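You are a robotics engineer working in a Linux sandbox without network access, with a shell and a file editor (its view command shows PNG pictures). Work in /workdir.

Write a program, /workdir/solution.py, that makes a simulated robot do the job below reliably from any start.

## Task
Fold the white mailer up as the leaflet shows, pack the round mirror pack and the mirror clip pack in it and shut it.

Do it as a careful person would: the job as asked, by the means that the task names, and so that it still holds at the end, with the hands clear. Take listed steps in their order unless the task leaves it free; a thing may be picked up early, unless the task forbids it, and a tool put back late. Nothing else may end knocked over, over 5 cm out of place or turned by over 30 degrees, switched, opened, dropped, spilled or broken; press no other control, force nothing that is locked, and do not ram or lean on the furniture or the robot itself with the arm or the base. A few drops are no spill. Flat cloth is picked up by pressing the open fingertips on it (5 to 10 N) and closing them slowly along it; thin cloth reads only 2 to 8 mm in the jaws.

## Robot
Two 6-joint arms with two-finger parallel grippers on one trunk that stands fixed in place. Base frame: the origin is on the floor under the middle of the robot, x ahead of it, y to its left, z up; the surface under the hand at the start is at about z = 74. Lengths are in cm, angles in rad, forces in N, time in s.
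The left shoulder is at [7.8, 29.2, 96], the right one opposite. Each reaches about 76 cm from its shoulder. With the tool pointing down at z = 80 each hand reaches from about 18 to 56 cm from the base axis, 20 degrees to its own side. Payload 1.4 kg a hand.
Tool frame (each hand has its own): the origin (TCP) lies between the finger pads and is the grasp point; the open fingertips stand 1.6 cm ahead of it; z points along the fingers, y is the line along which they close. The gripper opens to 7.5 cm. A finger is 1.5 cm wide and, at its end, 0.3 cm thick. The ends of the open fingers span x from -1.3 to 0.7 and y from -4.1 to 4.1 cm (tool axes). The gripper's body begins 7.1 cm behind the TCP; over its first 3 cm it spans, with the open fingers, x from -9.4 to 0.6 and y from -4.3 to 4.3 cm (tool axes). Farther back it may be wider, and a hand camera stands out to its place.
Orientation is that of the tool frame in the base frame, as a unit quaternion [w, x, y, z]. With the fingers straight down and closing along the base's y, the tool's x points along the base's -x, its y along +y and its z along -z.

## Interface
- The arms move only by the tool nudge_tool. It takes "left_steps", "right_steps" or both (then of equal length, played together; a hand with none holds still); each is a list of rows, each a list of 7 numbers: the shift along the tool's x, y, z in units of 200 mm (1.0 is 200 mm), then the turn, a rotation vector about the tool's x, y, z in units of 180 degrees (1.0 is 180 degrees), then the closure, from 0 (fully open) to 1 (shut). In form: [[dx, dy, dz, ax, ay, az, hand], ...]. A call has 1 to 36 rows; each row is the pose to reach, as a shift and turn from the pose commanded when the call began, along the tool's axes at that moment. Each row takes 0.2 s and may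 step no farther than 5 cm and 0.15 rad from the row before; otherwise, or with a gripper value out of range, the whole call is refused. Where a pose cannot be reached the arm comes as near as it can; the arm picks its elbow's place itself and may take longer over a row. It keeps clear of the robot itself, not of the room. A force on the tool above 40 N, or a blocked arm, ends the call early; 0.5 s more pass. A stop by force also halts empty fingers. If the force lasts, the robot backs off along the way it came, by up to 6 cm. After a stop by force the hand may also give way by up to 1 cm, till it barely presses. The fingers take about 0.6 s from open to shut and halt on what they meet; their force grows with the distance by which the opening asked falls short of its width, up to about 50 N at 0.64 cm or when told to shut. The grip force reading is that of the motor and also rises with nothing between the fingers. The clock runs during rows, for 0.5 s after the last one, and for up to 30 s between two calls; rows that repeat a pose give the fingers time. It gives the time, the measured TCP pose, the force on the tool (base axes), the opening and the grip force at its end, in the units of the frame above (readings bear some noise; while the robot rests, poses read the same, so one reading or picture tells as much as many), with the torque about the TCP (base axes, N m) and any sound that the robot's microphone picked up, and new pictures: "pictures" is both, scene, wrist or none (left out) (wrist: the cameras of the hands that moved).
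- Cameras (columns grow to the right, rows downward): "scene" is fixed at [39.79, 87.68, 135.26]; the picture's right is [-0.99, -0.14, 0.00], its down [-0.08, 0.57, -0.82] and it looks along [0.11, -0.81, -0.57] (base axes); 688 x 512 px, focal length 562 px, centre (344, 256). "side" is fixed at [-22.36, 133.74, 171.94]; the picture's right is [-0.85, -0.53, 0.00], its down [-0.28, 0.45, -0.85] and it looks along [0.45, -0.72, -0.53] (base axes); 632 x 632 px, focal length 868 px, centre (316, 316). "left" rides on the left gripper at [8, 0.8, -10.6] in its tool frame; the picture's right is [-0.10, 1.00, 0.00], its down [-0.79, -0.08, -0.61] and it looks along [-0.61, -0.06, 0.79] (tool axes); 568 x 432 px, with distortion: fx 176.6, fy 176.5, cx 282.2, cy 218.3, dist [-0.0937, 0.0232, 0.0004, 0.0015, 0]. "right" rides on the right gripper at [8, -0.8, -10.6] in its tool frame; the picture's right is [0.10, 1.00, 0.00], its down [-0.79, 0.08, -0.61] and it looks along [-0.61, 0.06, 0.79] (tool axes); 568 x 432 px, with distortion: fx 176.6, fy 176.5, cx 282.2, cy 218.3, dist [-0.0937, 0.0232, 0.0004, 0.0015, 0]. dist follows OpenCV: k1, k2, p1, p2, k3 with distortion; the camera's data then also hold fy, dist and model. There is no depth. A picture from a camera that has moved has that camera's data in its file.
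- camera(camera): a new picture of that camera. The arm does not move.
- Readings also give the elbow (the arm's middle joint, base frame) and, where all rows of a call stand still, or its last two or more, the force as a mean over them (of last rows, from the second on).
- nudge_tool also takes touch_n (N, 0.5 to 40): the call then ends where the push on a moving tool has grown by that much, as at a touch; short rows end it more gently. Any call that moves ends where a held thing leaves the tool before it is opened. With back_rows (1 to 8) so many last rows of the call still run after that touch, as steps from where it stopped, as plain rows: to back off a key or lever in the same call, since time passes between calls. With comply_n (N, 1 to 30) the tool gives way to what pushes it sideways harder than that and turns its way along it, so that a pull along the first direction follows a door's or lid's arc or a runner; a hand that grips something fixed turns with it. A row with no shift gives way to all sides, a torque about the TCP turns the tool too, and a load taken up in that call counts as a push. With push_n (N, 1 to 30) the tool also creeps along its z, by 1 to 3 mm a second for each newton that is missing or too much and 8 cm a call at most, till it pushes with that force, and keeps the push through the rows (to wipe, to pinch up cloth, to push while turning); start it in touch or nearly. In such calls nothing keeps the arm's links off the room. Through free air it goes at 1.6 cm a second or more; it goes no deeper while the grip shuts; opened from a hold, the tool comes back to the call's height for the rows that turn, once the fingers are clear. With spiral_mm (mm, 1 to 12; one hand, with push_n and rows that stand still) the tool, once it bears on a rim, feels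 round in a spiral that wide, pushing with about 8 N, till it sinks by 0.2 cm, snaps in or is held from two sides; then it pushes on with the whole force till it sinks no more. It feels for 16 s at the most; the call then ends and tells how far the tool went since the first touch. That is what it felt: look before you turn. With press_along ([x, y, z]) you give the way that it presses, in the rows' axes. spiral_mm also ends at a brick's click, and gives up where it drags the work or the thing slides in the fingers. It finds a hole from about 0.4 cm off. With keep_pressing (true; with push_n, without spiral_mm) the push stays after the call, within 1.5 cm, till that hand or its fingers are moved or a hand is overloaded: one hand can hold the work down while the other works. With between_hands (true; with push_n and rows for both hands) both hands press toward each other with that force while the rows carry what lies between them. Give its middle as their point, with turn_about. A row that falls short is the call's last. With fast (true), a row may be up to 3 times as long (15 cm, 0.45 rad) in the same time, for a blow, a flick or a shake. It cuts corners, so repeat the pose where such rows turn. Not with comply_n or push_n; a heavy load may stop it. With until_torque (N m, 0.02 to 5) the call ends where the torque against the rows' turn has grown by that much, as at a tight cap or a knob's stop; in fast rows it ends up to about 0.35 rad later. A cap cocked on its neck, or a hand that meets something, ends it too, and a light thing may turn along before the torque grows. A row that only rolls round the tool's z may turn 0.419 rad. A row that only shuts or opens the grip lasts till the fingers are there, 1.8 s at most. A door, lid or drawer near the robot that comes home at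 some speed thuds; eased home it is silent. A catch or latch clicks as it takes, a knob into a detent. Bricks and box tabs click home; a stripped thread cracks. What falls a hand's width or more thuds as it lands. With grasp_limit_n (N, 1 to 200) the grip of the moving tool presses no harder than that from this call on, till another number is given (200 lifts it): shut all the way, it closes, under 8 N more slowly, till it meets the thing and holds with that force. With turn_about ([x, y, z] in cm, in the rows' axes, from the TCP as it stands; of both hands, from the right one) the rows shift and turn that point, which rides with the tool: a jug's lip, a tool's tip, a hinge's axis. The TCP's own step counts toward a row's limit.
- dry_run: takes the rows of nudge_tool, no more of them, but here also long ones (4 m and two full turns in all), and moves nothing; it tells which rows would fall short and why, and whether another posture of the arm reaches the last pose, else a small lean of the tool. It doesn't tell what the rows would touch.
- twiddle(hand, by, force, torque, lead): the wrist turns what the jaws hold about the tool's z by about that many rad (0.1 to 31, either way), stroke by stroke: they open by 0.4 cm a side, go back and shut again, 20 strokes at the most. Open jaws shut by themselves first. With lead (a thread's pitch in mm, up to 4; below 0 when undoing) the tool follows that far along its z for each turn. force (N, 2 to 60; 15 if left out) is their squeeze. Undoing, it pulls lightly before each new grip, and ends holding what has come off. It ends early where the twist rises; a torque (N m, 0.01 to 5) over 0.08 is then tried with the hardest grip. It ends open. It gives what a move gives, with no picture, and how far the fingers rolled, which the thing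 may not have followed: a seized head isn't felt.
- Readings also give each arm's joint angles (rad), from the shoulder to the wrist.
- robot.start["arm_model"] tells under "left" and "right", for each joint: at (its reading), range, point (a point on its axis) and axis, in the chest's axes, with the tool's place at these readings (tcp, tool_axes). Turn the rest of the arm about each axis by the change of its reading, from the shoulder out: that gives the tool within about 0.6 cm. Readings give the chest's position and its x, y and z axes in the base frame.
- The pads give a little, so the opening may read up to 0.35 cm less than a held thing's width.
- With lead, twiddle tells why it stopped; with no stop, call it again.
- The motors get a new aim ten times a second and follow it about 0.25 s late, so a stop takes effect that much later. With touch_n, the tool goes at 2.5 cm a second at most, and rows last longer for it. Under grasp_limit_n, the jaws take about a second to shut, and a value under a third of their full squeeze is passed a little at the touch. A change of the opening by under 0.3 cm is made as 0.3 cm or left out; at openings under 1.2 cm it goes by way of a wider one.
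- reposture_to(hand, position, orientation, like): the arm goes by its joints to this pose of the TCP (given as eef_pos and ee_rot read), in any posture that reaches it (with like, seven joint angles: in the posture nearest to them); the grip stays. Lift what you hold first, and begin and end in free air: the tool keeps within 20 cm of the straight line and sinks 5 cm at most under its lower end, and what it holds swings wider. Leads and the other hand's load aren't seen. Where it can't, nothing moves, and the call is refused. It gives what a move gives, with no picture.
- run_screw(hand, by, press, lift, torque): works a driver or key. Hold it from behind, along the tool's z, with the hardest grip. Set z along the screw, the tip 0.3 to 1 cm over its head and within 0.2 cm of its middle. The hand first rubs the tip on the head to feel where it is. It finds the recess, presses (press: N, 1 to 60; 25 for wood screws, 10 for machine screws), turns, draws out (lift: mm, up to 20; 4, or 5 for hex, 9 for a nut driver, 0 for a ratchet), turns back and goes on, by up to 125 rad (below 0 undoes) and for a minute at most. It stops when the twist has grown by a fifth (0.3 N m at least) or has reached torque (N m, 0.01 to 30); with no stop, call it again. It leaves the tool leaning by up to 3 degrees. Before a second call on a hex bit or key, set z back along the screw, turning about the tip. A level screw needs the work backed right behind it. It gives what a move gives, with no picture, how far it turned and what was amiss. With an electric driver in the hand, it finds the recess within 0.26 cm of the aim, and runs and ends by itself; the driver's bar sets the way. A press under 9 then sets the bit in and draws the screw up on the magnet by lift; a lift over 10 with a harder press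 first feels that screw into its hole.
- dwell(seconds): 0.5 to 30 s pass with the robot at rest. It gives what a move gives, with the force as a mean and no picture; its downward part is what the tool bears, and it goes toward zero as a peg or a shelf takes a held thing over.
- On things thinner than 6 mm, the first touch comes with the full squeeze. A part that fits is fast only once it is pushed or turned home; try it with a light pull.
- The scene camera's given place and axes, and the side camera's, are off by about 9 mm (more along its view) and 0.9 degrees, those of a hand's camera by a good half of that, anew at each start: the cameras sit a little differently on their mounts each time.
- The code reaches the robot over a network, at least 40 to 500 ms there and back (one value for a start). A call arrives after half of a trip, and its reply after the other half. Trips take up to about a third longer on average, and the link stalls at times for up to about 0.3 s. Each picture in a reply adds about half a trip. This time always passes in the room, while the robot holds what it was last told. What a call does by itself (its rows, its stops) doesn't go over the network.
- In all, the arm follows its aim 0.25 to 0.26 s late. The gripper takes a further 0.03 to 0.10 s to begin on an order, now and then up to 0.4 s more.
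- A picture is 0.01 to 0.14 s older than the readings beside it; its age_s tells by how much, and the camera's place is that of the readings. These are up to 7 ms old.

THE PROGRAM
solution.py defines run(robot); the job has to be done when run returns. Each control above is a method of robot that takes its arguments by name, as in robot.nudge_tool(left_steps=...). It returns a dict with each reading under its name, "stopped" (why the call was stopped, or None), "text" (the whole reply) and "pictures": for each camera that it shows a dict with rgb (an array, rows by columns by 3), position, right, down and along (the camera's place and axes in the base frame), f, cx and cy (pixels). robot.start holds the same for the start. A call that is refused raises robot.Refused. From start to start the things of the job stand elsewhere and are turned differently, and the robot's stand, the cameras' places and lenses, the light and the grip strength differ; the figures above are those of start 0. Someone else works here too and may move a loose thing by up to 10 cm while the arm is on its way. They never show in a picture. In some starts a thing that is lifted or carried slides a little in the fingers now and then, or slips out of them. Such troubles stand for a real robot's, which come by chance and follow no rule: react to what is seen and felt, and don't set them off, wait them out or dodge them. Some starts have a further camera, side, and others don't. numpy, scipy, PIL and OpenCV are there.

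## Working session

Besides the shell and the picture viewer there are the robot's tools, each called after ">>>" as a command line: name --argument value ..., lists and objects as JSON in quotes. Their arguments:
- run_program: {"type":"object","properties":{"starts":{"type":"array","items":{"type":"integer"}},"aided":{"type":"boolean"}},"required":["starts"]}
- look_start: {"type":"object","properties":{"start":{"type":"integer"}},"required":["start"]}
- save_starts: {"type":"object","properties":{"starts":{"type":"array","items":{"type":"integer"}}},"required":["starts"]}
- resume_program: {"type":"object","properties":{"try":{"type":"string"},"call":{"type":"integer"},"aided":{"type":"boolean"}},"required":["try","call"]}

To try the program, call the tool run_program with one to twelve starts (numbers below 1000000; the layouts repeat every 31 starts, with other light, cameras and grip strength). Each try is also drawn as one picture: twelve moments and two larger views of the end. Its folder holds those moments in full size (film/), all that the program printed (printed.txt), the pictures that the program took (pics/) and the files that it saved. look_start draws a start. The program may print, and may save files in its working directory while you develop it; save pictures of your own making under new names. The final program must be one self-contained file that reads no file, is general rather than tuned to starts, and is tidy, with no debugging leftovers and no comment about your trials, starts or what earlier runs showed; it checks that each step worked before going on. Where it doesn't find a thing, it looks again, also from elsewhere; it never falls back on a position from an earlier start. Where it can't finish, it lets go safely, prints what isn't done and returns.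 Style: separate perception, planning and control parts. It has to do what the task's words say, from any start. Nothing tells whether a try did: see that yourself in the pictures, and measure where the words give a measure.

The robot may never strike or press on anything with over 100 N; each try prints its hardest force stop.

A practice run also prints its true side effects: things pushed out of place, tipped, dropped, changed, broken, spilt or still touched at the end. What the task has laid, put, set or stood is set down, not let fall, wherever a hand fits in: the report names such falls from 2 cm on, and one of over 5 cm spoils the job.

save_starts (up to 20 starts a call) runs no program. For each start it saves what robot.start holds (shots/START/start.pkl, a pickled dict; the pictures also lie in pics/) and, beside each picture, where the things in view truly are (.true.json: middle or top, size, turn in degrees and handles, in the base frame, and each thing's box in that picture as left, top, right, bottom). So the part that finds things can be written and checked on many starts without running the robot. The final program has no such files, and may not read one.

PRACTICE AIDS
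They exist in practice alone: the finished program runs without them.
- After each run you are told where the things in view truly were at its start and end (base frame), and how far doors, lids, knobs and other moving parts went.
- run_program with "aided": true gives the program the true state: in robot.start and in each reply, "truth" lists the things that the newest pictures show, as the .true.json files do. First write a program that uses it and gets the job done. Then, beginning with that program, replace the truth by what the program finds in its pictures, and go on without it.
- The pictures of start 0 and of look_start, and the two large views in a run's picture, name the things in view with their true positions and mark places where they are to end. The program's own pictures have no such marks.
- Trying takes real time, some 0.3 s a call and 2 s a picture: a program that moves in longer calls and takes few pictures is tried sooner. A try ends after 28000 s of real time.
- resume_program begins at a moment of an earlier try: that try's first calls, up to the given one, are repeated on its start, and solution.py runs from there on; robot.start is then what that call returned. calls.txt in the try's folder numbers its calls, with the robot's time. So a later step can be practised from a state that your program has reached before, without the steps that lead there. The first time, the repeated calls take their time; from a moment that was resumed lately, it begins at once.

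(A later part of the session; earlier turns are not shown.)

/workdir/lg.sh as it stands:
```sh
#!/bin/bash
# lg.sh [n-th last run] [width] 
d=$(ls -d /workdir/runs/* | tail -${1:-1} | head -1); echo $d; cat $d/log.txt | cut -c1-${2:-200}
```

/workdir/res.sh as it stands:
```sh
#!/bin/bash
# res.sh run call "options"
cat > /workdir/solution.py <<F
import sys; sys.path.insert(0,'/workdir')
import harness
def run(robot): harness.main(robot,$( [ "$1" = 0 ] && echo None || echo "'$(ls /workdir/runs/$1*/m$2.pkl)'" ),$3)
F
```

```bash
cd /workdir && cat src/5_*.py; cat harness.py
```

```text
# ======================================================================================
# The job
# ======================================================================================

# A skill gets the hands, the mailer as its side sees it and the number of earlier tries.
# The outcome gives the angles at which the creases are expected to come to rest.
Step = namedtuple('Step', 'name station side skill outcome')
MOST_TRIES = 6
SIDE_WALL = {f'left {panel}': 90 for panel in ('outer', 'top', 'inner', 'front ear', 'back ear')}


def wall_steps(mailer, edge):
    """The front and the back wall can be overfolded only while their ears stand out."""
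    if mailer['back'] < 10 and mailer['left wing'] < 11:
        yield Step('lifting a wing', 'back', 'left', lambda w, m, n: lift_flap(w, WING_FLAP, n), {'left wing': 16})
    if mailer['back'] < 74:
        yield Step('raising the back wall', 'back', 'left', lambda w, m, n: raise_back_wall(w, m, 158),
                   {'back': 83, 'lid': -27, 'left wing': 15, 'left back ear': -41, 'right back ear': -41})
    if mailer['front'] < 7 and not front_overhangs(edge):
        yield Step('lifting the front wall', 'front', 'left', lambda w, m, n: lift_flap(w, FRONT_FLAP, n), {'front': 11})
    if mailer['front'] < 76:
        yield Step('raising the front wall', 'front' if front_overhangs(edge) else 'sweep', 'left',
                   lambda w, m, n: raise_front_wall(w, m, 155 + 3 * n), {'front': 90, 'left front ear': -42, 'right front ear': -42})
    if mailer['front'] > 89:
        yield Step('easing the front wall', 'tray', 'left', lambda w, m, n: ease_front_wall(w, 79 - 3 * n), {'front': 84})


def tray_steps(mailer, edge, latched, tries):
    """The steps still needed to make a tray of the blank, in the leaflet's order."""
    open_sides = [side for side in HANDS if side not in latched]
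    if not any(tries[f'folding the {name}'] and mailer[name] > 40 for name in CREASES if name.endswith('ear')):
        yield from wall_steps(mailer, edge)
    for side in open_sides:
        for wall in ('front', 'back'):
            if mailer[f'{side} {wall} ear'] < 75 and mailer[f'{side} outer'] < 20:
                yield Step(f'folding the {side} {wall} ear', 'tray', side,
                           lambda w, m, n, wall=wall: fold_ear(w, m, wall, 135 + 4 * n), {f'left {wall} ear': 84})
    for side in open_sides:
        if mailer[f'{side} outer'] + bend_of(mailer.for_side(side)) < 6:
            yield Step(f'lifting the {side} wall', 'tray', side, lambda w, m, n: lift_flap(w, INNER_FLAP, n),
                       {'left inner': 13})
        if mailer[f'{side} outer'] < 20 and bend_of(mailer.for_side(side)) > 40:
            yield Step(f'raising the {side} wall', 'tray', side, lambda w, m, n: raise_outer_wall(w, m),
                       {'left outer': 42})
        for wall in ('back', 'front'):
            if not latched and mailer[wall] < 87 and tries[f'righting the {wall} wall'] <= tries[f'closing the {side} wall']:
                yield Step(f'righting the {wall} wall', 'tray', side, lambda w, m, n, wall=wall: right_wall(w, m, wall), {wall: 90})
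        yield Step(f'closing the {side} wall', 'tray', side, lambda w, m, n, side=side: close_side_wall(w, m, n) and latched.add(side),
                   {'front': 89, 'back': 89, **SIDE_WALL})
    if not tries['pressing the side walls home']:
        yield Step('pressing the side walls home', 'tray', 'left', lambda w, m, n: press_side_walls(w, HANDS), {})


def lid_steps(mailer):
    """The steps still needed to shut the packed tray."""
    if rise_of(mailer) < 6:
        return
    for side in HANDS:
        if mailer[f'{side} wing'] < 42:
            yield Step(f'creasing the {side} wing', 'lid flaps', side,
                       lambda w, m, n: crease_by_handle(w, wing_crease(m), 12, 4), {'left wing': 57, 'lid': -20})
        if mailer[f'{side} wing'] < 88:
            yield Step(f'folding the {side} wing', 'lid flaps', side,
                       lambda w, m, n: flatten_wing(w, m, 172 + 2 * n), {'left wing': 97, 'lid': -17})
    if mailer['tuck'] < 42:
        yield Step('creasing the tuck flap', 'tuck', 'left',
                   lambda w, m, n: crease_by_handle(w, tuck_crease(m, 92), 40, 20), {'tuck': 54})
    if rise_of(mailer) > 82:
        yield Step('lowering the lid', 'shut', 'left', lambda w, m, n: lower_lid(w, m, 47 - 6 * n), {'lid': 16, 'back': 91})
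    yield Step('shutting the lid', 'shut' if rise_of(mailer) > 60 else 'half shut', 'left', lambda w, m, n: shut_lid(w, m, 124 + 2 * n),
               {'lid': 91, 'back': 91, 'tuck': 89})


class Job:
    def __init__(self, robot):
        self.motion = Motion(robot)
        self.first_views = [self.motion.view(name, robot.start['pictures'][name]) for name in HANDS]
        self.table, self.edge, self.mailer = TABLE, 0, None
        self.packs = {}                 # where each pack was last seen
        self.latched = set()            # the sides whose tabs have clicked home
        self.tries = Counter()
        self.stages = [('finding the mailer', self.survey), ('making room', self.make_room),
                       ('folding the tray', self.fold_tray), ('packing', self.pack), ('shutting the lid', self.shut)]

    def run(self):
        try:
            while self.stages:
                self.stages[0][1]()
                self.stages.pop(0)
            print('The mailer is folded, packed and shut.')
        except (GiveUp, Trouble) as reason:
            print(f'Gave up ({reason}). Not done: {", ".join(name for name, _ in self.stages)}.')
            self.back_out()

    # ---- Moving about and looking ----------------------------------------------------------

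    def on_table(self, side='left'):
        return Work(self.motion, planar(0, 0, 0, self.table), side == 'right')

    def at_mailer(self, side='left'):
        return Work(self.motion, self.mailer.frame, side == 'right')

    def stand_by(self, *offset):
        x, y = np.clip(self.mailer.frame[:2, 3], (34, -8), (44, 8))
        waypoint = STANDBY.but(*offset)
        Work(self.motion, planar(x, y, 0, self.table)).move(waypoint, waypoint.but(0, -2 * waypoint.p[1], 0), hold=2)

    def back_out(self):
        """Lets go of the card, draws the hands straight back and lifts them; a hand that holds the card down goes last."""
        for hand in sorted(self.motion.hands.values(), key=lambda hand: hand.opening < 0.1):
            work = self.on_table(hand.name)
            hand.stay()
            try:
                work.move(Waypoint(opening=0 if hand.opening < 0.1 else 3.5 if hand.opening < 1 else SPAN), hold=4)
                if work.tip('left')[2] < 15 or work.aim('left')[2, 2] > -0.7:
                    work.move(work.first_reachable('left', [by(*(-7 * work.aim('left')[:3, 2] + lift * UP), speed=1.5)
                                                            for lift in (0, 2, -2, 4)] + [by(0, 0, 5)]))
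                work.move(by(0, 0, max(0.1, 15 - work.tip('left')[2])))
                self.motion.anchor(hand.name)
            except Trouble as trouble:
                print(f'The {hand.name} hand could not back out: {trouble}')

    def attempt(self, name, action):
        """Runs an action, counts the try, and backs out of it if it goes wrong; tells whether it ran through."""
        if self.tries[name] >= MOST_TRIES:
            raise GiveUp(f'{name} failed {MOST_TRIES} times')
        self.tries[name] += 1
        try:
            action()
            return True
        except Trouble as trouble:
            print(f'Trouble with {name}: {trouble}')
            self.back_out()
            return False

    def look(self, outcome=None):
        """Brings the mailer's place and angles up to date."""
        for offset in (ZERO, (0, 3, 7), (-2, -3, 3)):
            self.stand_by(*offset)
            for name in HANDS:
                self.motion.anchor(name)
            if self.observe([self.motion.view(name) for name in HANDS], outcome or {}):
                return
        raise GiveUp('the mailer is lost from sight')

    def observe(self, views, outcome):
        fixed = {crease: angle for side in self.latched for crease, angle in for_side(SIDE_WALL, side).items()}
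        if len(self.latched) == 2:
            fixed['front'] = 89
        for view in views:
            view.table_edge = self.edge
        seen = track(views, self.mailer.folded(fixed), outcome, fixed)
        self.mailer = seen or self.mailer
        return seen is not None

    # ---- Finding the mailer --------------------------------------------------------------------

    def survey(self):
        """Finds the flat blank, calibrates the arms on it and finds the table's edge."""
        hands, views = self.motion.hands, self.first_views
        for _ in range(4):
            postures = {name: hand.q for name, hand in hands.items()}
            self.on_table().move(ASIDE, ASIDE.but(0, -2 * ASIDE.p[1], 0))
            blank = guess_blank(views)
            sightings = self.calibration_tour(blank) if blank else []
            if len(sightings) > len(CALIBRATION_TOUR) + 2:
                self.mailer, misses = calibrate({name: hand.arm for name, hand in hands.items()}, sightings, blank)
                if max(misses[-1], np.percentile(misses, 75)) < 0.5:
                    for name, view in zip(HANDS, views):
                        view.camera = hands[name].arm.camera(postures[name])
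                    self.table, self.edge = self.mailer.frame[2, 3], find_table_edge(views, self.mailer)
                    return
            self.on_table().move(OVERVIEW, OVERVIEW.but(0, -2 * OVERVIEW.p[1], 0), hold=2)
            views = [self.motion.view(name) for name in HANDS]
        raise GiveUp('the flat mailer was not found')

    def calibration_tour(self, blank):
        """Each hand looks at the flat blank from several poses; a last look shows whether it has stayed put."""
        sightings = []
        centre = planar(*np.clip(blank.frame[:2, 3], (36, -2), (39, 5)), 0, self.table)
        for name, tour in (('left', CALIBRATION_TOUR), ('right', CALIBRATION_TOUR), ('left', CALIBRATION_TOUR[:1])):
            work = Work(self.motion, centre, name == 'right')
            for waypoint in tour:
                if work.reaches('left', [waypoint]):
                    work.move(waypoint, hold=3)
                    camera = sight_blank(self.motion.view(name), blank)
                    if camera is not None:
                        sightings.append((name, self.motion.hands[name].q, camera))
            self.on_table(name).move(ASIDE)
        return sightings

    # ---- The packs -----------------------------------------------------------------------------

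    def side_for(self, pack):
        y = self.packs[pack][1, 3]
        return 'left' if y > 8 else 'right' if y < -8 else pack.hand

    def see_pack(self, pack, views):
        sighting = find_pack(views, pack, self.mailer)
        if sighting is not None:
            self.packs[pack] = sighting.frame
        return sighting is not None

    def search_pack(self, pack):
        for side in (pack.hand, OTHER[pack.hand]):
            for waypoint in SEARCH_TOUR:
                self.on_table(side).move(waypoint, hold=2)
                found = self.see_pack(pack, [self.motion.view(side)])
                if found:
                    break
            self.on_table(side).move(ASIDE)
            if found:
                return
        raise GiveUp(f'the {pack.name} was not found')

    def take(self, pack):
        """Hovers over a pack until it is seen where it was expected, and grasps it.

        Gives the side, the pack's yaw as the jaws hold it and the tool's axes, as that side sees them."""
        for _ in range(4):
            side = self.side_for(pack)
            work, before = self.on_table(side), self.packs[pack]
            p, yaw, R = choose_grasp(work, pack, before)
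            work.move([hovering(p, R).but(0, 0, 5), hovering(p, R)], hold=2)
            if not self.see_pack(pack, [self.motion.view(side)]):
                work.move(by(0, 0, 6))
                self.search_pack(pack)
            elif gap(before, self.packs[pack])[0] < 1.5:
                p, yaw, R = choose_grasp(work, pack, self.packs[pack])
                work.move(hovering(p, R))
                grasp_pack(work, pack, p, R)
                return side, yaw, R
        raise Trouble(f'the {pack.name} keeps moving')

    def carry(self, pack, goal, height):
        """Brings a pack to a frame and looks at it there."""
        side, yaw, R = self.take(pack)
        work = self.on_table(side)
        seat = work.local(goal)
        carry_pack(work, pack, seat[:3, 3], turn(UP, wrap(heading_of(seat) + 70, 180) - 70 - yaw) @ R, height)
        self.packs[pack] = goal
        seen = self.see_pack(pack, [self.motion.view(side)])
        work.move([by(0, 0, 5), ASIDE])
        if not seen:
            self.search_pack(pack)

    def park(self, pack, taken):
        side = self.side_for(pack)
        self.on_table(side).move(ASIDE, hold=2)
        ground = free_ground([self.motion.view(side)], self.table, self.edge)
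        spot = parking_spot(ground, taken, self.packs[pack][:2, 3], self.motion.hands[side].arm.points[1])
        if spot is None:
            raise GiveUp(f'there is no free place for the {pack.name}')
        self.carry(pack, planar(*spot, -20 * SIGN[side], self.table), 2)

    def make_room(self):
        """Moves the packs out of the area in which the mailer will be folded."""
        stations = plan_stations(self.edge)
        taken = work_area([self.mailer.frame] + [stations[name].frame(self.table) for name in ('back', 'front', 'tray')])
        wider = cv2.dilate(taken.astype(np.uint8), np.ones((7, 7), np.uint8)) > 0
        for pack in PACKS:
            self.search_pack(pack)
            while taken[cell_of(self.packs[pack][:2, 3])]:
                self.attempt(f'moving the {pack.name} aside', lambda: self.park(pack, wider))

    def pack(self):
        for pack in PACKS:
            set_down = False
            while not (set_down and is_packed(pack, self.packs[pack], self.mailer)):
                self.bring_to('tray')
                self.search_pack(pack)
                self.on_table(OTHER[self.side_for(pack)]).move(ASIDE)
                seat = self.mailer.frame @ planar(*PACK_SEATS[pack.name], 90, CARD)
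                set_down = self.attempt(f'packing the {pack.name}', lambda: self.carry(pack, seat, 10))
                self.look()

    # ---- The mailer ----------------------------------------------------------------------------

    def bring_to(self, name):
        station = plan_stations(self.edge)[name]
        frame = station.frame(self.table)
        while not station.holds(self.mailer):
            if self.mailer['front'] > 60:
                self.on_table('right').move(ASIDE)
                self.attempt(f'moving the mailer for {name}', lambda: tow(self.at_mailer(), frame))
            else:
                self.attempt(f'moving the mailer for {name}', lambda: drag(self.at_mailer(), self.mailer, frame))
            self.mailer = Mailer(frame, self.mailer.angles)
            self.look()
        self.tries[f'moving the mailer for {name}'] = 0

    def work_through(self, steps):
        """Does the first step that the mailer's state calls for and looks again, until none is left."""
        self.look()
        while (step := next(steps(), None)) is not None:
            self.bring_to(step.station)
            again = self.tries[step.name]
            self.attempt(step.name, lambda: step.skill(self.at_mailer(step.side), self.mailer.for_side(step.side), again))
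            self.look(for_side(step.outcome, step.side))

    def fold_tray(self):
        self.work_through(lambda: tray_steps(self.mailer, self.edge, self.latched, self.tries))

    def shut(self):
        self.work_through(lambda: lid_steps(self.mailer))


def run(robot):
    Job(robot).run()
"""dev harness: logs, truth override, dataset, resume"""
import sys; sys.path.insert(0,'/workdir')
import mailer as M
from mailer import *
import pickle,time,traceback,builtins
NAMES={'front wall':'front','back wall':'back','lid':'lid','tuck flap':'tuck'}
for s_ in HANDS:
    for a,b in (('front ear','front ear'),('back ear','back ear'),('lid wing','wing'),('outer wall','outer'),('wall top','top'),('inner wall','inner')): NAMES[f'{s_} {a}']=f'{s_} {b}'
PIV={'left outer':(0,10.83),'right outer':(0,-10.83),'front':(-6.65,0),'back':(6.65,0)}
SH={c:''.join(w[0] for w in c.split()) for c in CREASES}; SH.update({'left top':'lt','right top':'rt','tuck':'tk'})
def show(m,fresh=CREASES): return '(%.1f %.1f %.1f) '%(*m.frame[:2,3],heading_of(m.frame))+' '.join(f'{SH[c]}={m[c]:.0f}' for c in fresh if fresh is not CREASES or abs(m[c])>1.5)
def changed(a,b): return [c for c in CREASES if abs(a[c]-b[c])>2.5]
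class Rec:
    def __init__(s,robot): s.robot=robot; s.start=robot.start; s.Refused=robot.Refused; s.n=0; s.truth={}; s.pics={}; s.last=robot.start; s.seen(robot.start); s.f=open('log.txt','w')
    def log(s,*a):
        np.set_printoptions(precision=2,suppress=True,linewidth=200); s.f.write(f'[{s.n} {s.last["t"]:.0f}] '+' '.join(map(str,a))+'\n'); s.f.flush()
    def seen(s,r):
        for x in r.get('truth') or []: s.truth[NAMES.get(x['name'].replace('white mailer ',''),x['name'])]=x
        s.pics.update(r.get('pictures') or {})
    def __getattr__(s,k):
        if k.startswith('__'): raise AttributeError(k)
        def f(**a):
            s.n+=1
            try: r=getattr(s.robot,k)(**a)
            except s.Refused as e: s.log('REFUSED',k,e); raise
            if 't' in r and 'left_eef_pos' in r: s.last=r
            s.seen(r)
            for l in r['text'].splitlines():
                if l.startswith('heard') or 'reach' in l or 'left the' in l: s.log('  !',l[:200])
            if r.get('stopped'): s.log('  STOP',r['stopped'][:200])
            return r
        return f
class Dev(Job):
    use_truth=False; stop_at=None; verbose=None; deep=None; current=''; inside=False; steps=999; cams=('side','scene')
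    def __init__(s,robot,state=None,**opt):
        s.rec=Rec(robot); s.aided=bool(robot.start.get('truth')); s.true=None; s.k=0; s.__dict__.update(opt); M.print=lambda *a:(s.rec.log('PRINT',*a),builtins.print(*a))
        if state is None: super().__init__(s.rec)
        else:
            d=pickle.load(open(state,'rb')); s.motion=Motion.__new__(Motion); s.motion.__dict__.update(d.pop('motion')); s.motion.robot=s.rec; [h.__dict__.setdefault('anchored',True) for h in s.motion.hands.values()]; s.rec.n=d.pop('n'); st=d.pop('stages'); s.latched=set(opt.get('latched',())); s.__dict__.update(d); s.stages=[(a,getattr(s,b)) for a,b in st]
        s.log=s.rec.log
    def mark(s,tag=''):
        d={k:v for k,v in s.__dict__.items() if k not in('rec','log','first_views','motion','stages','use_truth','stop_at','verbose','deep','steps','aided','cams','no_look')}; d['motion']={k:v for k,v in s.motion.__dict__.items() if k!='robot'}
        d['stages']=[(a,b.__name__) for a,b in s.stages]; d['n']=s.rec.n; pickle.dump(d,open(f'm{s.rec.n}.pkl','wb'))
    def truth(s,cams=None,outcome={}):
        if not s.aided: return None
        for c in (s.cams if cams is None else cams):
            if c in s.rec.start['pictures'] or c=='scene' or s.__dict__.get('has_side'): s.rec.camera(camera=c)
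        t=s.rec.truth; m=t.get('white mailer'); old=s.true
        if m is None: return old
        A=[(0,0)]+[v for k,v in PIV.items() if k in t]; P=[m['centre'][:2]]+[t[k]['pivot'][:2] for k in PIV if k in t]; a=np.radians(m['yaw']+90); A=np.array(A); P=np.array(P)
        if len(A)>2: a0=A-A.mean(0); p0=P-P.mean(0); a=np.arctan2((a0[:,0]*p0[:,1]-a0[:,1]*p0[:,0]).sum(),(a0*p0).sum())
        a=np.degrees(a); c=P.mean(0)-turn(UP,a)[:2,:2]@A.mean(0); ang={c_:(t[c_]['now'] if c_ in t else outcome.get(c_,old[c_] if old else 0.)) for c_ in CREASES}
        fresh=[c_ for c_ in CREASES if c_ in t]; Rm=turn(UP,a)
        def slope(k): v=Rm.T@np.array(t[k]['axis'])*SIGN[k.split()[0]]; return v
        for wall,sg in (('front',-1),('back',1)):
            ks=[k for k in (f'left {wall} ear',f'right {wall} ear') if k in t]
            if wall not in t and ks: v=slope(ks[0]); ang[wall]=np.degrees(np.arctan2(sg*v[2],v[0])); fresh.append(wall)
        ks=[k for k in ('left wing','right wing') if k in t]
        if 'lid' not in t and ks: v=slope(ks[0]); ang['lid']=wrap(np.degrees(np.arctan2(v[2],v[0]))-ang['back']); fresh.append('lid')
        s.true=Mailer(s.__dict__.get('C',np.eye(4))@planar(*c,a,74),ang); s.tilt=m['tilt']; s.fresh=fresh; return s.true
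    def record(s,kind,views,**extra):
        s.k+=1; V=[dict(picture={**v.picture,'rgb':cv2.imencode('.png',v.picture['rgb'])[1]},camera=v.camera.copy(),solids=v.solids) for v in views]; extra['edge']=s.edge
        pickle.dump(dict(kind=kind,views=V,true=s.true,fresh=getattr(s,'fresh',[]),mailer=s.mailer,**extra),open(f'{kind}{s.rec.n:04d}.pkl','wb'))
    def survey(s):
        s.has_side='side' in s.rec.start['pictures']; t0=time.time(); super().survey(); s.rec.truth={}; t=s.truth(); s.C=s.mailer.frame@inverse(t.frame) if t else np.eye(4); s.log('SURVEY',show(s.mailer),'z %.2f edge %.1f'%(s.table,s.edge),'true',t and show(t),'%.0fs'%(time.time()-t0)); s.mark()
    def observe(s,views,outcome):
        t=s.truth(outcome=outcome); s.record('look',views,outcome=outcome); before=s.mailer; t0=time.time()
        ok=super().observe(views,outcome); m=s.mailer; o=[show(m,changed(before,m)) if ok else 'LOST']
        if t:
            E=inverse(t.frame)@m.frame; bad=[f'{SH[c]}={t[c]:.0f}' for c in s.fresh if abs(m[c]-t[c])>4.5 and c[-3:] not in('top','ner')]+[f'{h[0]}bend={b:.0f}' for h in HANDS for a,b in [[x[h+' top']+x[h+' inner'] for x in (m,t)]] if abs(a-b)>5 and h+' top' in s.fresh]
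            if np.linalg.norm(E[:2,3])>0.35 or abs(heading_of(E))>1: bad.append('off(%.1f %.1f %.1f)'%(*E[:2,3],heading_of(E)))
            if s.tilt: bad.append('TILT %d'%s.tilt)
            if bad: o+=['| TRUE',*bad]
        s.log('  ',*o,'%.0fs'%(time.time()-t0) if time.time()-t0>6 else ''); s.mark(); return ok
    def look(s,*a,**k):
        if s.steps<=0 and s.__dict__.get('no_look'): raise SystemExit
        s.rec.truth={}; super().look(*a,**k)
    def attempt(s,name,action):
        if s.stop_at and s.stop_at in name: raise SystemExit
        s.steps-=1; s.current=name
        if s.steps<0: raise SystemExit
        s.log('==',name,s.tries[name] or ''); s.inside=True; r=super().attempt(name,action); s.inside=False; return r
    def see_pack(s,pack,views):
        s.record('pack',views,pack=pack,truth=s.rec.truth.get(pack.name)); r=super().see_pack(pack,views); t=s.rec.truth.get(pack.name)
        s.log('  pack',pack.name[:6],*((s.packs[pack][:3,3],round(heading_of(s.packs[pack])%180)) if r else ('NOT SEEN',)),*(('true',apply(s.C,t['centre']),t['yaw']%180,t['tilt']) if t else ())); return r
_init=View.__init__
def init(s,picture,camera,solids): _init(s,picture,camera,solids); s.picture=picture; s.solids=solids
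View.__init__=init
_cal=M.calibrate
def cal(arms,sightings,blank):
    r=_cal(arms,sightings,blank); JOB[0].log('calibration',len(sightings),'median %.2f p75 %.2f max %.2f last %.2f'%(np.median(r[1]),np.percentile(r[1],75),max(r[1]),r[1][-1])); return r
M.calibrate=cal
_move=Work.move
def move(s,left=None,right=None,hold=1,grip=None):
    try: _move(s,left,right,hold,grip)
    finally:
        j=JOB[0] if JOB else None
        if j and j.verbose and j.verbose in j.current and j.inside:
            o=[]
            for role,r in zip(HANDS,(left,right)):
                if r is not None:
                    h=s.hands[role]; F=(s.flip@inverse(s.frame))[:3,:3]@np.array(j.rec.last[h.name+'_wrist_force']); tip=s.tip(role); rot=np.degrees(to_rotvec(s.local(h.pose)[:3,:3]@s.aim(role)[:3,:3].T))
                    o+=[role[0],tip.round(1),'err',(tip-apply(s.aim(role),TIP)).round(1),*(('rot',rot.round()) if np.abs(rot).max()>1.5 else ()),'F',F.round(),'o',h.opening]
            if j.deep:
                keep=j.true; j.rec.truth={}; t=j.truth(j.deep); o+=['>>',show(t,[c for c in j.fresh if abs(t[c]-keep[c])>0.5])[0 if gap(t.frame,keep.frame)[0]>0.15 or gap(t.frame,keep.frame)[1]>0.01 else show(t,[]).index(')')+1:]]
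            j.log('    .',*o)
Work.move=move; JOB=[]
def load(path):
    d=pickle.load(open(path,'rb')); d['V']=lambda: [View({**v['picture'],'rgb':cv2.imdecode(v['picture']['rgb'],1)},v['camera'].copy(),v['solids']) for v in d['views']]; return d
def main(robot,state=None,**opt):
    j=Dev(robot,state,**opt); JOB.append(j)
    try: j.run()
    except SystemExit: pass
    except Exception: j.log(traceback.format_exc()); raise
    j.log('END')
```

```bash
cd /workdir && ls runs | tail -40 | tr '\n' ' '; echo; sed -n 1,30p runs/089_start0/log.txt | cut -c1-200; echo ...; sed -n 1,45p runs/089_start27/log.txt | cut -c1-200; echo ...; sed -n 1,40p runs/091_start51/log.txt | cut -c1-200
```

```text
071_start1 072_start1 073_start1 074_start1 075_start1 075_start8 076_start8 077_start8 078_start1 079_start1 080_start1 081_start1 082_start20 082_start30 082_start7 083_start7 084_start7 085_start20 086_start20 087_start20 088_start20 089_start0 089_start10 089_start13 089_start27 090_start38 090_start39 090_start51 090_start61 091_start51 092_start51 093_start51 094_start51 095_start51 096_start51 097_start51 098_start51 099_start51 100_start51 101_start51 
[38 87] calibration 17 median 0.13 p75 0.17 max 0.29 last 0.17
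[40 87] SURVEY (40.8 6.8 -26.9)  z 74.02 edge 26.5 true (41.4 7.1 -26.4)  51s
[42 93]   pack round  [49.17 43.92 74.02] 141 true [49.49 43.73 75.02] 48.0 0
[43 95] == moving the round mirror pack aside 
[47 100]   pack round  [49.53 43.63 74.02] 47 true [49.49 43.73 75.02] 48.0 0
[56 117]   pack round  [41.43 43.68 74.02] 160 true [41.29 43.5  75.02] 71.0 0
[59 122]   pack mirror [ 50.34 -25.74  74.02] 171 true [ 51.45 -24.98  75.02] 171.0 0
[60 124] == moving the mirror clip pack aside 
[64 130]   pack mirror [ 51.34 -24.98  74.02] 170 true [ 51.45 -24.98  75.02] 171.0 0
[73 149]   pack mirror [ 35.96 -43.66  74.02] 20 true [ 36.1  -43.26  75.02] 22.0 0
[79 155]    (40.9 6.8 -26.9)  
[79 155] == moving the mailer for back 
[93 182]    (37.4 7.0 -14.4)  
[93 182] == moving the mailer for back 1
[110 215]    (34.3 7.5 -11.6)  
[110 215] == moving the mailer for back 2
[119 234]    (34.6 6.5 -3.3)  
[119 234] == lifting a wing 
[131 267]    (34.6 6.4 -3.2) lw=20 
[131 267] == raising the back wall 
[139 328] PRINT Trouble with raising the back wall: a pose is out of the left arm's reach
[140 329] PRINT The left hand could not back out: a pose is out of the left arm's reach
[148 340]    (30.3 6.8 17.4) b=92 l=-28 lbe=-42 rbe=-42 
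[148 340] == moving the mailer for front 
[166 375]    (40.6 4.4 6.1) b=86 
[166 375] == moving the mailer for front 1
[180 399]    (42.5 3.6 -0.5)  
[180 399] == lifting the front wall 
[192 442]    (42.5 3.6 -0.4) f=10 
[192 442] == raising the front wall 
...
[38 77] calibration 17 median 0.13 p75 0.18 max 0.29 last 0.12
[40 77] SURVEY (31.5 -3.8 -33.5)  z 74.01 edge 15.5 true (32.8 -4.0 -34.3)  48s
[42 83]   pack round  [39.85 33.01 74.01] 160 true [40.9  32.65 75.01] 158.0 0
[43 85] == moving the round mirror pack aside 
[47 89]   pack round  [40.53 32.87 74.01] 158 true [40.9  32.65 75.01] 158.0 0
[56 104]   pack round  [34.55 43.9  74.01] 160 true [34.95 43.46 75.01] 159.0 0
[59 108]   pack mirror [ 35.81 -39.59  74.01] 34 true [ 36.11 -39.63  75.01] 33.0 0
[60 109] == moving the mirror clip pack aside 
[64 114]   pack mirror [ 35.98 -39.55  74.01] 34 true [ 36.11 -39.63  75.01] 33.0 0
[73 129]   pack mirror [ 35.9  -43.54  74.01] 19 true [ 36.07 -43.53  75.01] 19.0 0
[79 135]    (31.6 -3.7 -33.4)  
[79 135] == moving the mailer for back 
[93 158]    (33.6 5.6 -7.2)  
[93 158] == moving the mailer for back 1
[123 192]    (33.5 6.2 -3.4)  
[123 192] == lifting a wing 
[137 226]    (33.6 6.3 -3.6) lw=18 
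[137 226] == raising the back wall 
[145 284] PRINT Trouble with raising the back wall: a pose is out of the left arm's reach
[146 285] PRINT The left hand could not back out: a pose is out of the left arm's reach
[154 294]    (28.5 6.7 19.4) b=91 l=-29 lbe=-40 rbe=-39 
[154 294] == moving the mailer for front 
[177 329]    (39.2 2.0 4.1) b=86 
[177 329] == moving the mailer for front 1
[190 349]    (40.4 1.2 0.4)  
[190 349] == lifting the front wall 
[204 392]    (40.6 1.2 0.3) f=10 lbe=-38 
[204 392] == raising the front wall 
[206 407]   STOP stopped in row 26 (left hand): the force on the tool passed its limit at 40 N (the readings are from after the stop); the commanded pose is now the measured one
[206 407] PRINT Trouble with raising the front wall: stopped in row 26 (left hand): the force on the tool passed its limit at 40 N (the readings are from after the stop)
[219 422]    (40.6 1.1 0.1)  
[219 422] == raising the front wall 1
[231 481]    (44.9 1.0 -19.6) f=18 
[231 481] == moving the mailer for sweep 
[245 507]    (41.8 1.4 -8.4)  
[245 507] == moving the mailer for sweep 1
[256 526]    (40.9 1.2 -4.3)  
[256 526] == raising the front wall 2
[268 583]    (41.6 1.4 -8.1) f=95 lfe=-41 rfe=-41 
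[269 588] == moving the mailer for tray 
[279 607]    (40.0 0.1 -0.5) f=90 rbe=-35 
[279 607] == easing the front wall 
[287 628]    (40.1 0.1 -0.6) f=85 
[287 628] == folding the left front ear 
[297 670]    (40.1 -0.0 -0.8) lfe=80 
...
[38 81] calibration 14 median 0.18 p75 0.22 max 0.32 last 0.09
[40 81] SURVEY (40.2 22.9 36.8)  z 74.02 edge 18.0 true (39.7 22.3 35.2)  47s
[42 88]   pack round  [34.81 51.79 74.02] 92 true [34.79 51.57 75.02] 0.0 0
[43 90] == moving the round mirror pack aside 
[47 94]   pack round  [34.84 52.16 74.02] 1 true [34.79 51.57 75.02] 0.0 0
[56 109]   pack round  [35.51 54.08 74.02] 160 true [35.34 53.49 75.02] 159.0 0
[59 114]   pack mirror [ 44.41 -19.14  74.02] 146 true [ 45.14 -18.97  75.02] 145.0 0
[60 115] == moving the mirror clip pack aside 
[64 120]   pack mirror [ 44.72 -18.6   74.02] 147 true [ 45.14 -18.97  75.02] 145.0 0
[73 139]   pack mirror [ 37.36 -43.32  74.02] 20 true [ 37.81 -43.18  75.02] 19.0 0
[79 145]    (40.2 23.0 36.8)  
[79 145] == moving the mailer for back 
[98 174]    (35.9 8.5 9.6)  
[98 174] == moving the mailer for back 1
[108 193]    (34.0 6.9 3.3)  
[108 193] == lifting a wing 
[120 223]    (33.9 6.8 3.0) lw=21 
[120 223] == raising the back wall 
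[135 291]    (33.3 7.1 6.2) b=87 l=-30 lbe=-39 lw=12 rbe=-37 
[135 291] == moving the mailer for front 
[149 316]    (39.4 2.2 2.4)  
[149 316] == lifting the front wall 
[163 360]    (39.4 2.3 2.8) f=8 
[163 360] == raising the front wall 
[175 418]    (40.8 2.7 -3.8) lbe=-36 
[175 418] == raising the front wall 1
[187 478]    (42.3 3.1 -11.2) f=89 lfe=-18 rfe=-19 
[188 483] == moving the mailer for tray 
[198 503]    (40.0 0.2 0.2) lbe=-38 
[198 503] == folding the left front ear 
[208 545]    (40.0 0.0 -0.1) f=77 lfe=80 
[208 545] == folding the left back ear 
[219 592]    (40.0 0.0 -0.1) lbe=85 
[219 592] == folding the right front ear 
[229 634]    (40.0 0.2 0.1) rfe=82 
[229 634] == folding the right back ear 
[240 681]    (40.0 0.2 0.1) b=80 rbe=84 
[240 681] == lifting the left wall 
[252 711]    (40.0 0.2 -0.0) li=12 
[252 711] == righting the back wall 
```

```bash
cd /workdir && ./res.sh 091 163 "steps=1,verbose='raising the front',deep=('side','scene','left')" && cat solution.py && ls runs/091_start51 | head -5 && head -3 runs/091_start51/calls.txt
```

```text
import sys; sys.path.insert(0,'/workdir')
import harness
def run(robot): harness.main(robot,'/workdir/runs/091_start51/m163.pkl',steps=1,verbose='raising the front',deep=('side','scene','left'))
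calls.txt
film
film.png
log.txt
look0079.pkl
1 1.9 s nudge_tool
2 5.7 s nudge_tool
3 5.8 s camera
```

>>> resume_program --try "091_start51" --call 163 --aided true

```text
start 51: the program ran to its end; ended at 401 s after 44 calls; force stops 1, the hardest at 40 N; side effects: none; picture: runs/102_start51/film.png
truly, at the start (base frame, cm): white mailer middle [39.7, 22.3, 74.1], turned -55.0 degrees; round mirror pack middle [35.0, 51.2, 75.0], turned -180.0 degrees; white mailer inside top [40.0, 22.6, 74.3], turned -55.0 degrees; mirror clip pack middle [43.4, -19.6, 75.0], turned -35.0 degrees; white mailer left wall top middle [29.3, 36.9, 74.1], turned to 0.0 degrees (shut 90.0, open 0.0); white mailer left outer wall middle [31.4, 33.9, 74.1], turned to 0.0 degrees (shut 90.0, open 0.0); white mailer left inner wall middle [27.2, 39.9, 74.1], turned to 0.0 degrees (shut 90.0, open 0.0); white mailer left back ear middle [39.9, 39.0, 74.1], turned to 0.0 degrees (shut 90.0, open 0.0); white mailer left front ear middle [23.8, 27.6, 74.1], turned to -0.0 degrees (shut 90.0, open 0.0); white mailer left lid wing middle [48.9, 43.9, 74.1], turned to 0.0 degrees (shut 90.0, open 0.0); white mailer back wall middle [47.8, 28.1, 74.1], turned to -0.0 degrees (shut 90.0, open 0.0); white mailer front wall middle [31.5, 16.5, 74.1], turned to 0.0 degrees (shut 90.0, open 0.0); white mailer lid middle [55.8, 33.8, 74.1], turned to 0.0 degrees (shut 90.0, open 0.0); white mailer right outer wall middle [47.9, 10.7, 74.1], turned to 0.0 degrees (shut 90.0, open 0.0); white mailer right back ear middle [55.5, 17.0, 74.1], turned to 0.0 degrees (shut 90.0, open 0.0); white mailer tuck flap middle [63.6, 39.3, 74.1], turned to -0.0 degrees (shut 90.0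, open 0.0)
truly, at the end (base frame, cm): white mailer middle [38.4, 1.7, 74.1], turned -89.0 degrees; round mirror pack middle [35.6, 53.1, 75.0], turned 159.0 degrees; white mailer inside top [38.8, 1.7, 74.3], turned -89.0 degrees; mirror clip pack middle [35.4, -43.6, 75.0], turned 19.0 degrees; white mailer right front ear middle [28.9, -12.1, 74.6], turned to 0.0 degrees (shut 90.0, open 0.0); white mailer left inner wall middle [37.9, 23.2, 74.2], turned to -0.0 degrees (shut 90.0, open 0.0); white mailer left wall top middle [38.0, 19.5, 74.2], turned to 0.3 degrees (shut 90.0, open 0.0); white mailer left lid wing middle [49.1, 14.1, 86.5], turned to 13.6 degrees (shut 90.0, open 0.0); white mailer left front ear middle [28.3, 14.9, 74.6], turned to 0.0 degrees (shut 90.0, open 0.0); white mailer right inner wall middle [38.9, -19.9, 74.2], turned to -0.0 degrees (shut 90.0, open 0.0); white mailer right wall top middle [38.9, -16.2, 74.2], turned to 0.4 degrees (shut 90.0, open 0.0); white mailer left outer wall middle [38.1, 15.9, 74.2], turned to 0.3 degrees (shut 90.0, open 0.0); white mailer right outer wall middle [38.8, -12.5, 74.2], turned to 0.2 degrees (shut 90.0, open 0.0); white mailer right lid wing middle [50.1, -10.3, 86.2], turned to 0.1 degrees (shut 90.0, open 0.0); white mailer left back ear middle [47.1, 14.7, 77.1], turned to -38.6 degrees (shut 90.0, open 0.0); white mailer right back ear middle [47.7, -11.0, 77.1], turned to -38.5 degrees (shut 90.0, open 0.0)
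truly, parts that move: white mailer left wall top turns from 90 (shut) to 0 (open) degrees: 0 at the start, 0 to 0.4 on the way, 0.3 at the end; white mailer left outer wall turns from 90 (shut) to 0 (open) degrees: 0 at the start, 0 to 0.5 on the way, 0.3 at the end; white mailer left inner wall turns from 90 (shut) to 0 (open) degrees: 0 at the start, 0 to 0 on the way, -0 at the end; white mailer left back ear turns from 90 (shut) to 0 (open) degrees: 0 at the start, -70.3 to 0.2 on the way, -38.6 at the end; white mailer left front ear turns from 90 (shut) to 0 (open) degrees: -0 at the start, -0 to -0 on the way, 0 at the end; white mailer left lid wing turns from 90 (shut) to 0 (open) degrees: 0 at the start, 0 to 45.2 on the way, 13.6 at the end; white mailer back wall turns from 90 (shut) to 0 (open) degrees: -0 at the start, -0.1 to 158.7 on the way, 82.4 at the end; white mailer front wall turns from 90 (shut) to 0 (open) degrees: 0 at the start, 0 to 8.4 on the way, 8.4 at the end
Trouble with raising the front wall: stopped in row 25 (left hand): the force on the tool passed its limit at 40 N (the readings are from after the stop)
```

```bash
cd /workdir && ./lg.sh 1 260; ls runs/102_start51/pics | head -60 | tr '\n' ' '; cat runs/102_start51/calls.txt | tail -50 | tr '\n' ';'
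```

```text
/workdir/runs/102_start51
[168 362]    (39.4 2.3 2.7)  
[168 362] == raising the front wall 
[172 372]     . r [ 1.9 -7.9  0.2] err [-0.1 -0.1  0.2] F [-2. -1. 23.] o 0.0 >>  
[173 378]   STOP stopped in row 25 (left hand): the force on the tool passed its limit at 40 N (the readings are from after the stop); the commanded pose is now the measured one
[176 378]     . l [-10.8   3.3   1.9] err [0. 0. 0.] F [-0.  1.  3.] o 7.47 >>  
[176 378] PRINT Trouble with raising the front wall: stopped in row 25 (left hand): the force on the tool passed its limit at 40 N (the readings are from after the stop)
[180 381]     . l [28.4  5.1  1.9] err [ 0. -0.  0.] F [-4.  4.  6.] o 7.47 >>  
[184 383]     . l [26.3  8.4  7.5] err [ 0.1 -0.3  0.2] F [ 1. -4. -1.] o 7.47 >>  
[188 386]     . l [26.3  8.4 15.2] err [ 0.1 -0.3  0.4] F [-1. -0. -3.] o 7.47 >>  
[193 389]     . l [41.7  5.2  0.4] err [-0. -0. -0.] F [2. 0. 4.] o 0.0 >>  
[197 392]     . l [41.6  8.3  6.8] err [0.  0.1 0.1] F [ 0. -2. -4.] o 0.0 >>  
[201 394]     . l [41.8  8.2 15.2] err [0.1 0.  0.3] F [-0.  0. -2.] o 0.0 >>  
[207 400]    (39.5 2.3 2.7)  
[207 400] END
197_scene.json 197_scene.png 199_left.json 199_left.png 200_right.json 200_right.png 201_side.json 201_side.png 202_scene.json 202_scene.png 204_side.json 204_side.png 205_scene.json 205_scene.png 206_left.json 206_left.png 208_side.json 208_side.png 209_scene.json 209_scene.png 210_left.json 210_left.png 212_side.json 212_side.png 213_scene.json 213_scene.png 214_left.json 214_left.png 216_side.json 216_side.png 217_scene.json 217_scene.png 218_left.json 218_left.png 220_side.json 220_side.png 221_scene.json 221_scene.png 222_left.json 222_left.png 225_side.json 225_side.png 226_scene.json 226_scene.png 227_left.json 227_left.png 229_side.json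 229_side.png 230_scene.json 230_scene.png 231_left.json 231_left.png 233_side.json 233_side.png 234_scene.json 234_scene.png 235_left.json 235_left.png 238_left.json 238_left.png 158 355.6 s nudge_tool;159 360.1 s nudge_tool;160 360.2 s camera;161 360.5 s camera;162 360.8 s camera;163 361.0 s camera;164 362.4 s nudge_tool;165 362.6 s camera;166 362.9 s camera;167 363.2 s camera;168 363.5 s camera;169 371.5 s nudge_tool;170 371.7 s camera;171 371.9 s camera;172 372.2 s camera;173 378.1 s nudge_tool;174 378.4 s camera;175 378.7 s camera;176 378.9 s camera;177 380.7 s nudge_tool;178 380.9 s camera;179 381.2 s camera;180 381.4 s camera;181 383.4 s nudge_tool;182 383.6 s camera;183 383.9 s camera;184 384.1 s camera;185 385.7 s nudge_tool;186 385.9 s camera;187 386.2 s camera;188 386.4 s camera;189 387.4 s reposture_to;190 389.1 s nudge_tool;191 389.3 s camera;192 389.5 s camera;193 389.8 s camera;194 391.8 s nudge_tool;195 392.0 s camera;196 392.2 s camera;197 392.5 s camera;198 394.1 s nudge_tool;199 394.2 s camera;200 394.5 s camera;201 394.8 s camera;202 395.8 s reposture_to;203 400.3 s nudge_tool;204 400.5 s camera;205 400.8 s camera;206 401.0 s camera;207 401.3 s camera;
```

```bash
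cd /workdir && cat mont.py; python mont.py 2 600 runs/102_start51/pics/208_side.png runs/102_start51/pics/209_scene.png runs/102_start51/pics/210_left.png runs/102_start51/pics/206_left.png
```

```text
import sys,glob
from PIL import Image, ImageDraw
def mont(files,out,cols=4,w=400,crop=None):
    ims=[]
    for f in files:
        im=Image.open(f).convert('RGB')
        if crop: im=im.crop(crop)
        im=im.resize((w,int(w*im.height/im.width)),Image.LANCZOS); ImageDraw.Draw(im).text((3,3),f.split('/')[-1][:-4],fill=(255,255,0)); ims.append(im)
    h=max(i.height for i in ims); W=Image.new('RGB',(w*min(cols,len(ims)),h*((len(ims)+cols-1)//cols)))
    for k,im in enumerate(ims): W.paste(im,((k%cols)*w,(k//cols)*h))
    W.save(out)
if __name__=='__main__':
    a=sys.argv[1:]; cols=int(a[0]); w=int(a[1]); crop=None; a=a[2:]
    if ',' in a[0]: crop=tuple(map(int,a[0].split(','))); a=a[1:]
    mont(a,'/workdir/v/m.png',cols,w,crop)
```

View /workdir/v/m.png

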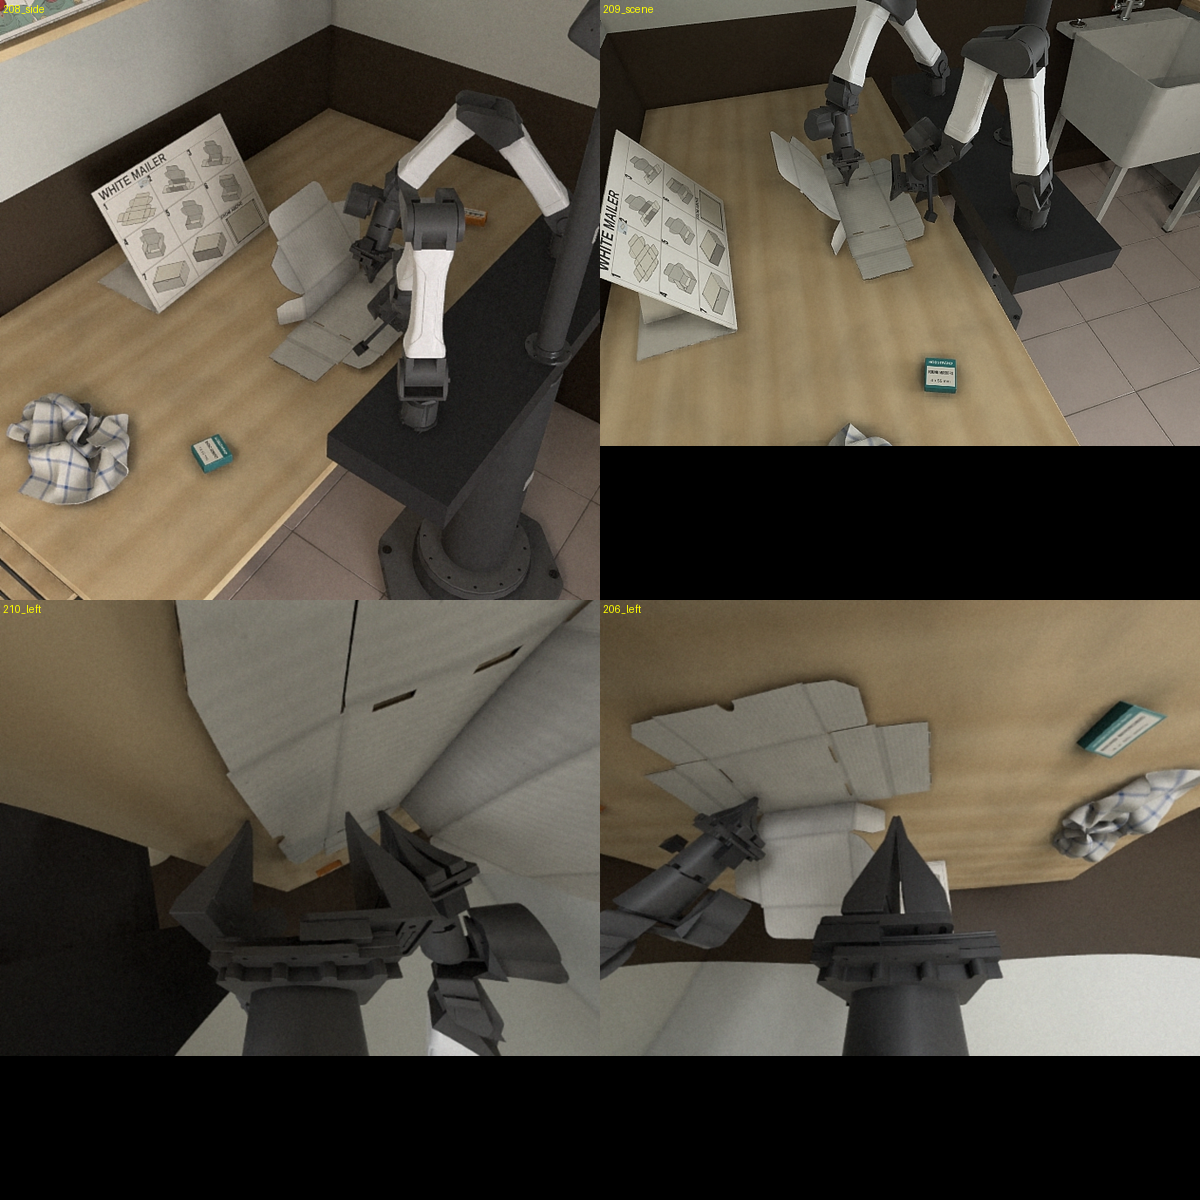

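```bash
cd /workdir && cat sub.py && cat t8.py && grep -h -A1 "== raising the front wall" runs/0[6-9]*/log.txt -B1 | cut -c1-120 | head -120
```

```text
def sub(p,*pairs):
    p='/workdir/'+p; s=open(p).read()
    for a,b in pairs:
        assert s.count(a)==1,(p,a,s.count(a)); s=s.replace(a,b)
    open(p,'w').write(s)
def cut(p,a,b,new=''):
    p='/workdir/'+p; s=open(p).read(); i=s.index(a); j=len(s) if b is None else s.index(b,i); open(p,'w').write(s[:i]+new+s[j:])
from chk import *
import mailer as M, json, glob
from multiprocessing import Pool
def truth(s):
    t={}
    for f in glob.glob(f'shots/{s}/pics/*.true.json'):
        d=json.load(open(f)); d=d if isinstance(d,list) else d.get('things',d)
        for x in d: t[x['name']]=x
    return t
OK={'lifting a wing':('wing',),'raising the back':('left wing',),'front wall':('front',),'front ear':('front ear',),'back ear':('back ear',),'closing':('left','right'),'wing':('wing','lid'),'tuck':('tuck',),'lid':('lid','tuck','front','back'),'moving the mailer':('front',)}
class FJ(Job):
    def __init__(s,n,edge,only):
        s.f=Fake(); s.f.camera=lambda camera:dict(text='',pictures=ST['pictures']); super().__init__(s.f); t=truth(n); m=t['white mailer']; s.mailer=Mailer(planar(*m['centre'][:2],m['yaw']+90,74)); s.edge=edge; s.out=[]
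        s.packs={p:planar(*t[p.name]['centre'][:2],t[p.name]['yaw'],74) for p in PACKS}; s.only=only; s.name='start'; s.m0=s.mailer
    def flush(s,name):
        ok=sum([v for k,v in OK.items() if k in s.name],()); r=report(s.f,None if 'moving the mailer' in s.name else s.m0,ok,every=3) if s.f.rows else ''
        if r: s.out.append(f'{s.name}: {r}')
        s.f.rows=[]; s.name=name; s.m0=s.mailer
    def survey(s):
        M.sight_blank=lambda *a:None; s.on_table().move(OVERVIEW, OVERVIEW.but(0, -2 * OVERVIEW.p[1], 0)); s.on_table().move(ASIDE, ASIDE.but(0, -2 * ASIDE.p[1], 0)); s.calibration_tour(s.mailer)
    def observe(s,views,outcome): s.mailer=s.mailer.folded(outcome); s.latched|={h for h in HANDS if s.mailer[h+' outer']>80}; s.flush('after '+s.name); return True
    def see_pack(s,pack,views): return True
    def attempt(s,name,action):
        if s.only and s.only in name: s.flush(name); raise SystemExit
        s.flush(name); s.tries[name]+=1
        try: action(); return True
        except Trouble as t: s.out.append(f'{name}: TROUBLE {t} @{len(s.f.rows)}')
        if s.tries[name]>2: raise SystemExit
M.check_hold=lambda *a:None
M.free_ground=lambda v,t,edge:(GRID_X>edge)&(GRID_X<edge+45)&(np.abs(GRID_Y)<66)
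class NoView:
    def __init__(s,*a): pass
M.View=NoView
E=pickle.load(open('v/edges.pkl','rb')) if glob.glob('v/edges.pkl') else None
def job(a):
    j=FJ(a[0],E[a[0]],a[1])
    try: j.run()
    except SystemExit: pass
    j.flush(''); return a[0],E[a[0]],j.out
if __name__=='__main__':
    for n,e,o in Pool(2).imap(job,[(n,sys.argv[2] if len(sys.argv)>2 else None) for n in eval(sys.argv[1])]): print(n,"edge",e," | ".join(o).replace("the ","").replace("mirror ",""))
[177 373]   true (40.0 1.8 0.3) f~11 b~83 l~-28 lbe=-37 lw=14 rbe=-37 
[177 373] == raising the front wall 
[189 429]   true (40.6 2.0 -2.6) f~90 b~83 l~-28 lfe=-40 lbe=-37 lw=14 rfe=-40 rbe=-37 
--
[140 305]   true (39.7 1.6 0.3) f=14 b=83 l=-29 lbe=-38 lw=14 rbe=-38 
[140 305] == raising the front wall 
[152 361]   true (40.4 1.9 -3.1) f=95 b=82 l=-29 lfe=-39 lbe=-38 lw=14 rfe=-39 rbe=-39 
--
[185 383]   true (41.8 4.5 2.0) f=15 b=83 l=-28 lbe=-39 lw=14 rbe=-39 
[185 383] == raising the front wall 
[197 440]   true (42.5 4.7 -2.0) f=95 b=83 l=-28 lfe=-41 lbe=-39 lw=14 rfe=-41 rbe=-40 
--
[195 563]    (40.4 1.1 1.3) f=19 
[195 563] == raising the front wall 
[207 625]    (41.0 1.3 -1.7) f=96 lfe=-41 rfe=-42 
--
[167 371]    (40.4 2.6 1.8)  
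[167 371] == raising the front wall 
[179 430]    (41.8 3.2 -6.0) f=87 lfe=-11 rfe=-12 rbe=-42 
--
[155 364]    (39.5 2.3 0.7) f=19 
[155 364] == raising the front wall 
[167 421]    (40.1 2.4 -2.3) f=95 lfe=-40 rfe=-41 
--
[192 442]    (42.5 3.6 -0.4) f=10 
[192 442] == raising the front wall 
[204 502]    (44.0 3.8 -7.8) f=87 lfe=-12 rfe=-13 
--
[141 346]    (39.7 1.8 0.9) f=15 
[141 346] == raising the front wall 
[153 406]    (40.5 2.0 -3.4) f=94 lfe=-38 rfe=-38 
--
[160 390]    (42.7 4.9 0.9) f=15 
[160 390] == raising the front wall 
[172 451]    (43.5 5.0 -2.6) f=95 lfe=-40 rfe=-40 
--
[204 392]    (40.6 1.2 0.3) f=10 lbe=-38 
[204 392] == raising the front wall 
[206 407]   STOP stopped in row 26 (left hand): the force on the tool passed its limit at 40 N (the readings are from af
--
[219 422]    (40.6 1.1 0.1)  
[219 422] == raising the front wall 1
[231 481]    (44.9 1.0 -19.6) f=18 
--
[256 526]    (40.9 1.2 -4.3)  
[256 526] == raising the front wall 2
[268 583]    (41.6 1.4 -8.1) f=95 lfe=-41 rfe=-41 
--
[163 360]    (39.4 2.3 2.8) f=8 
[163 360] == raising the front wall 
[175 418]    (40.8 2.7 -3.8) lbe=-36 
[175 418] == raising the front wall 1
[187 478]    (42.3 3.1 -11.2) f=89 lfe=-18 rfe=-19 
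```

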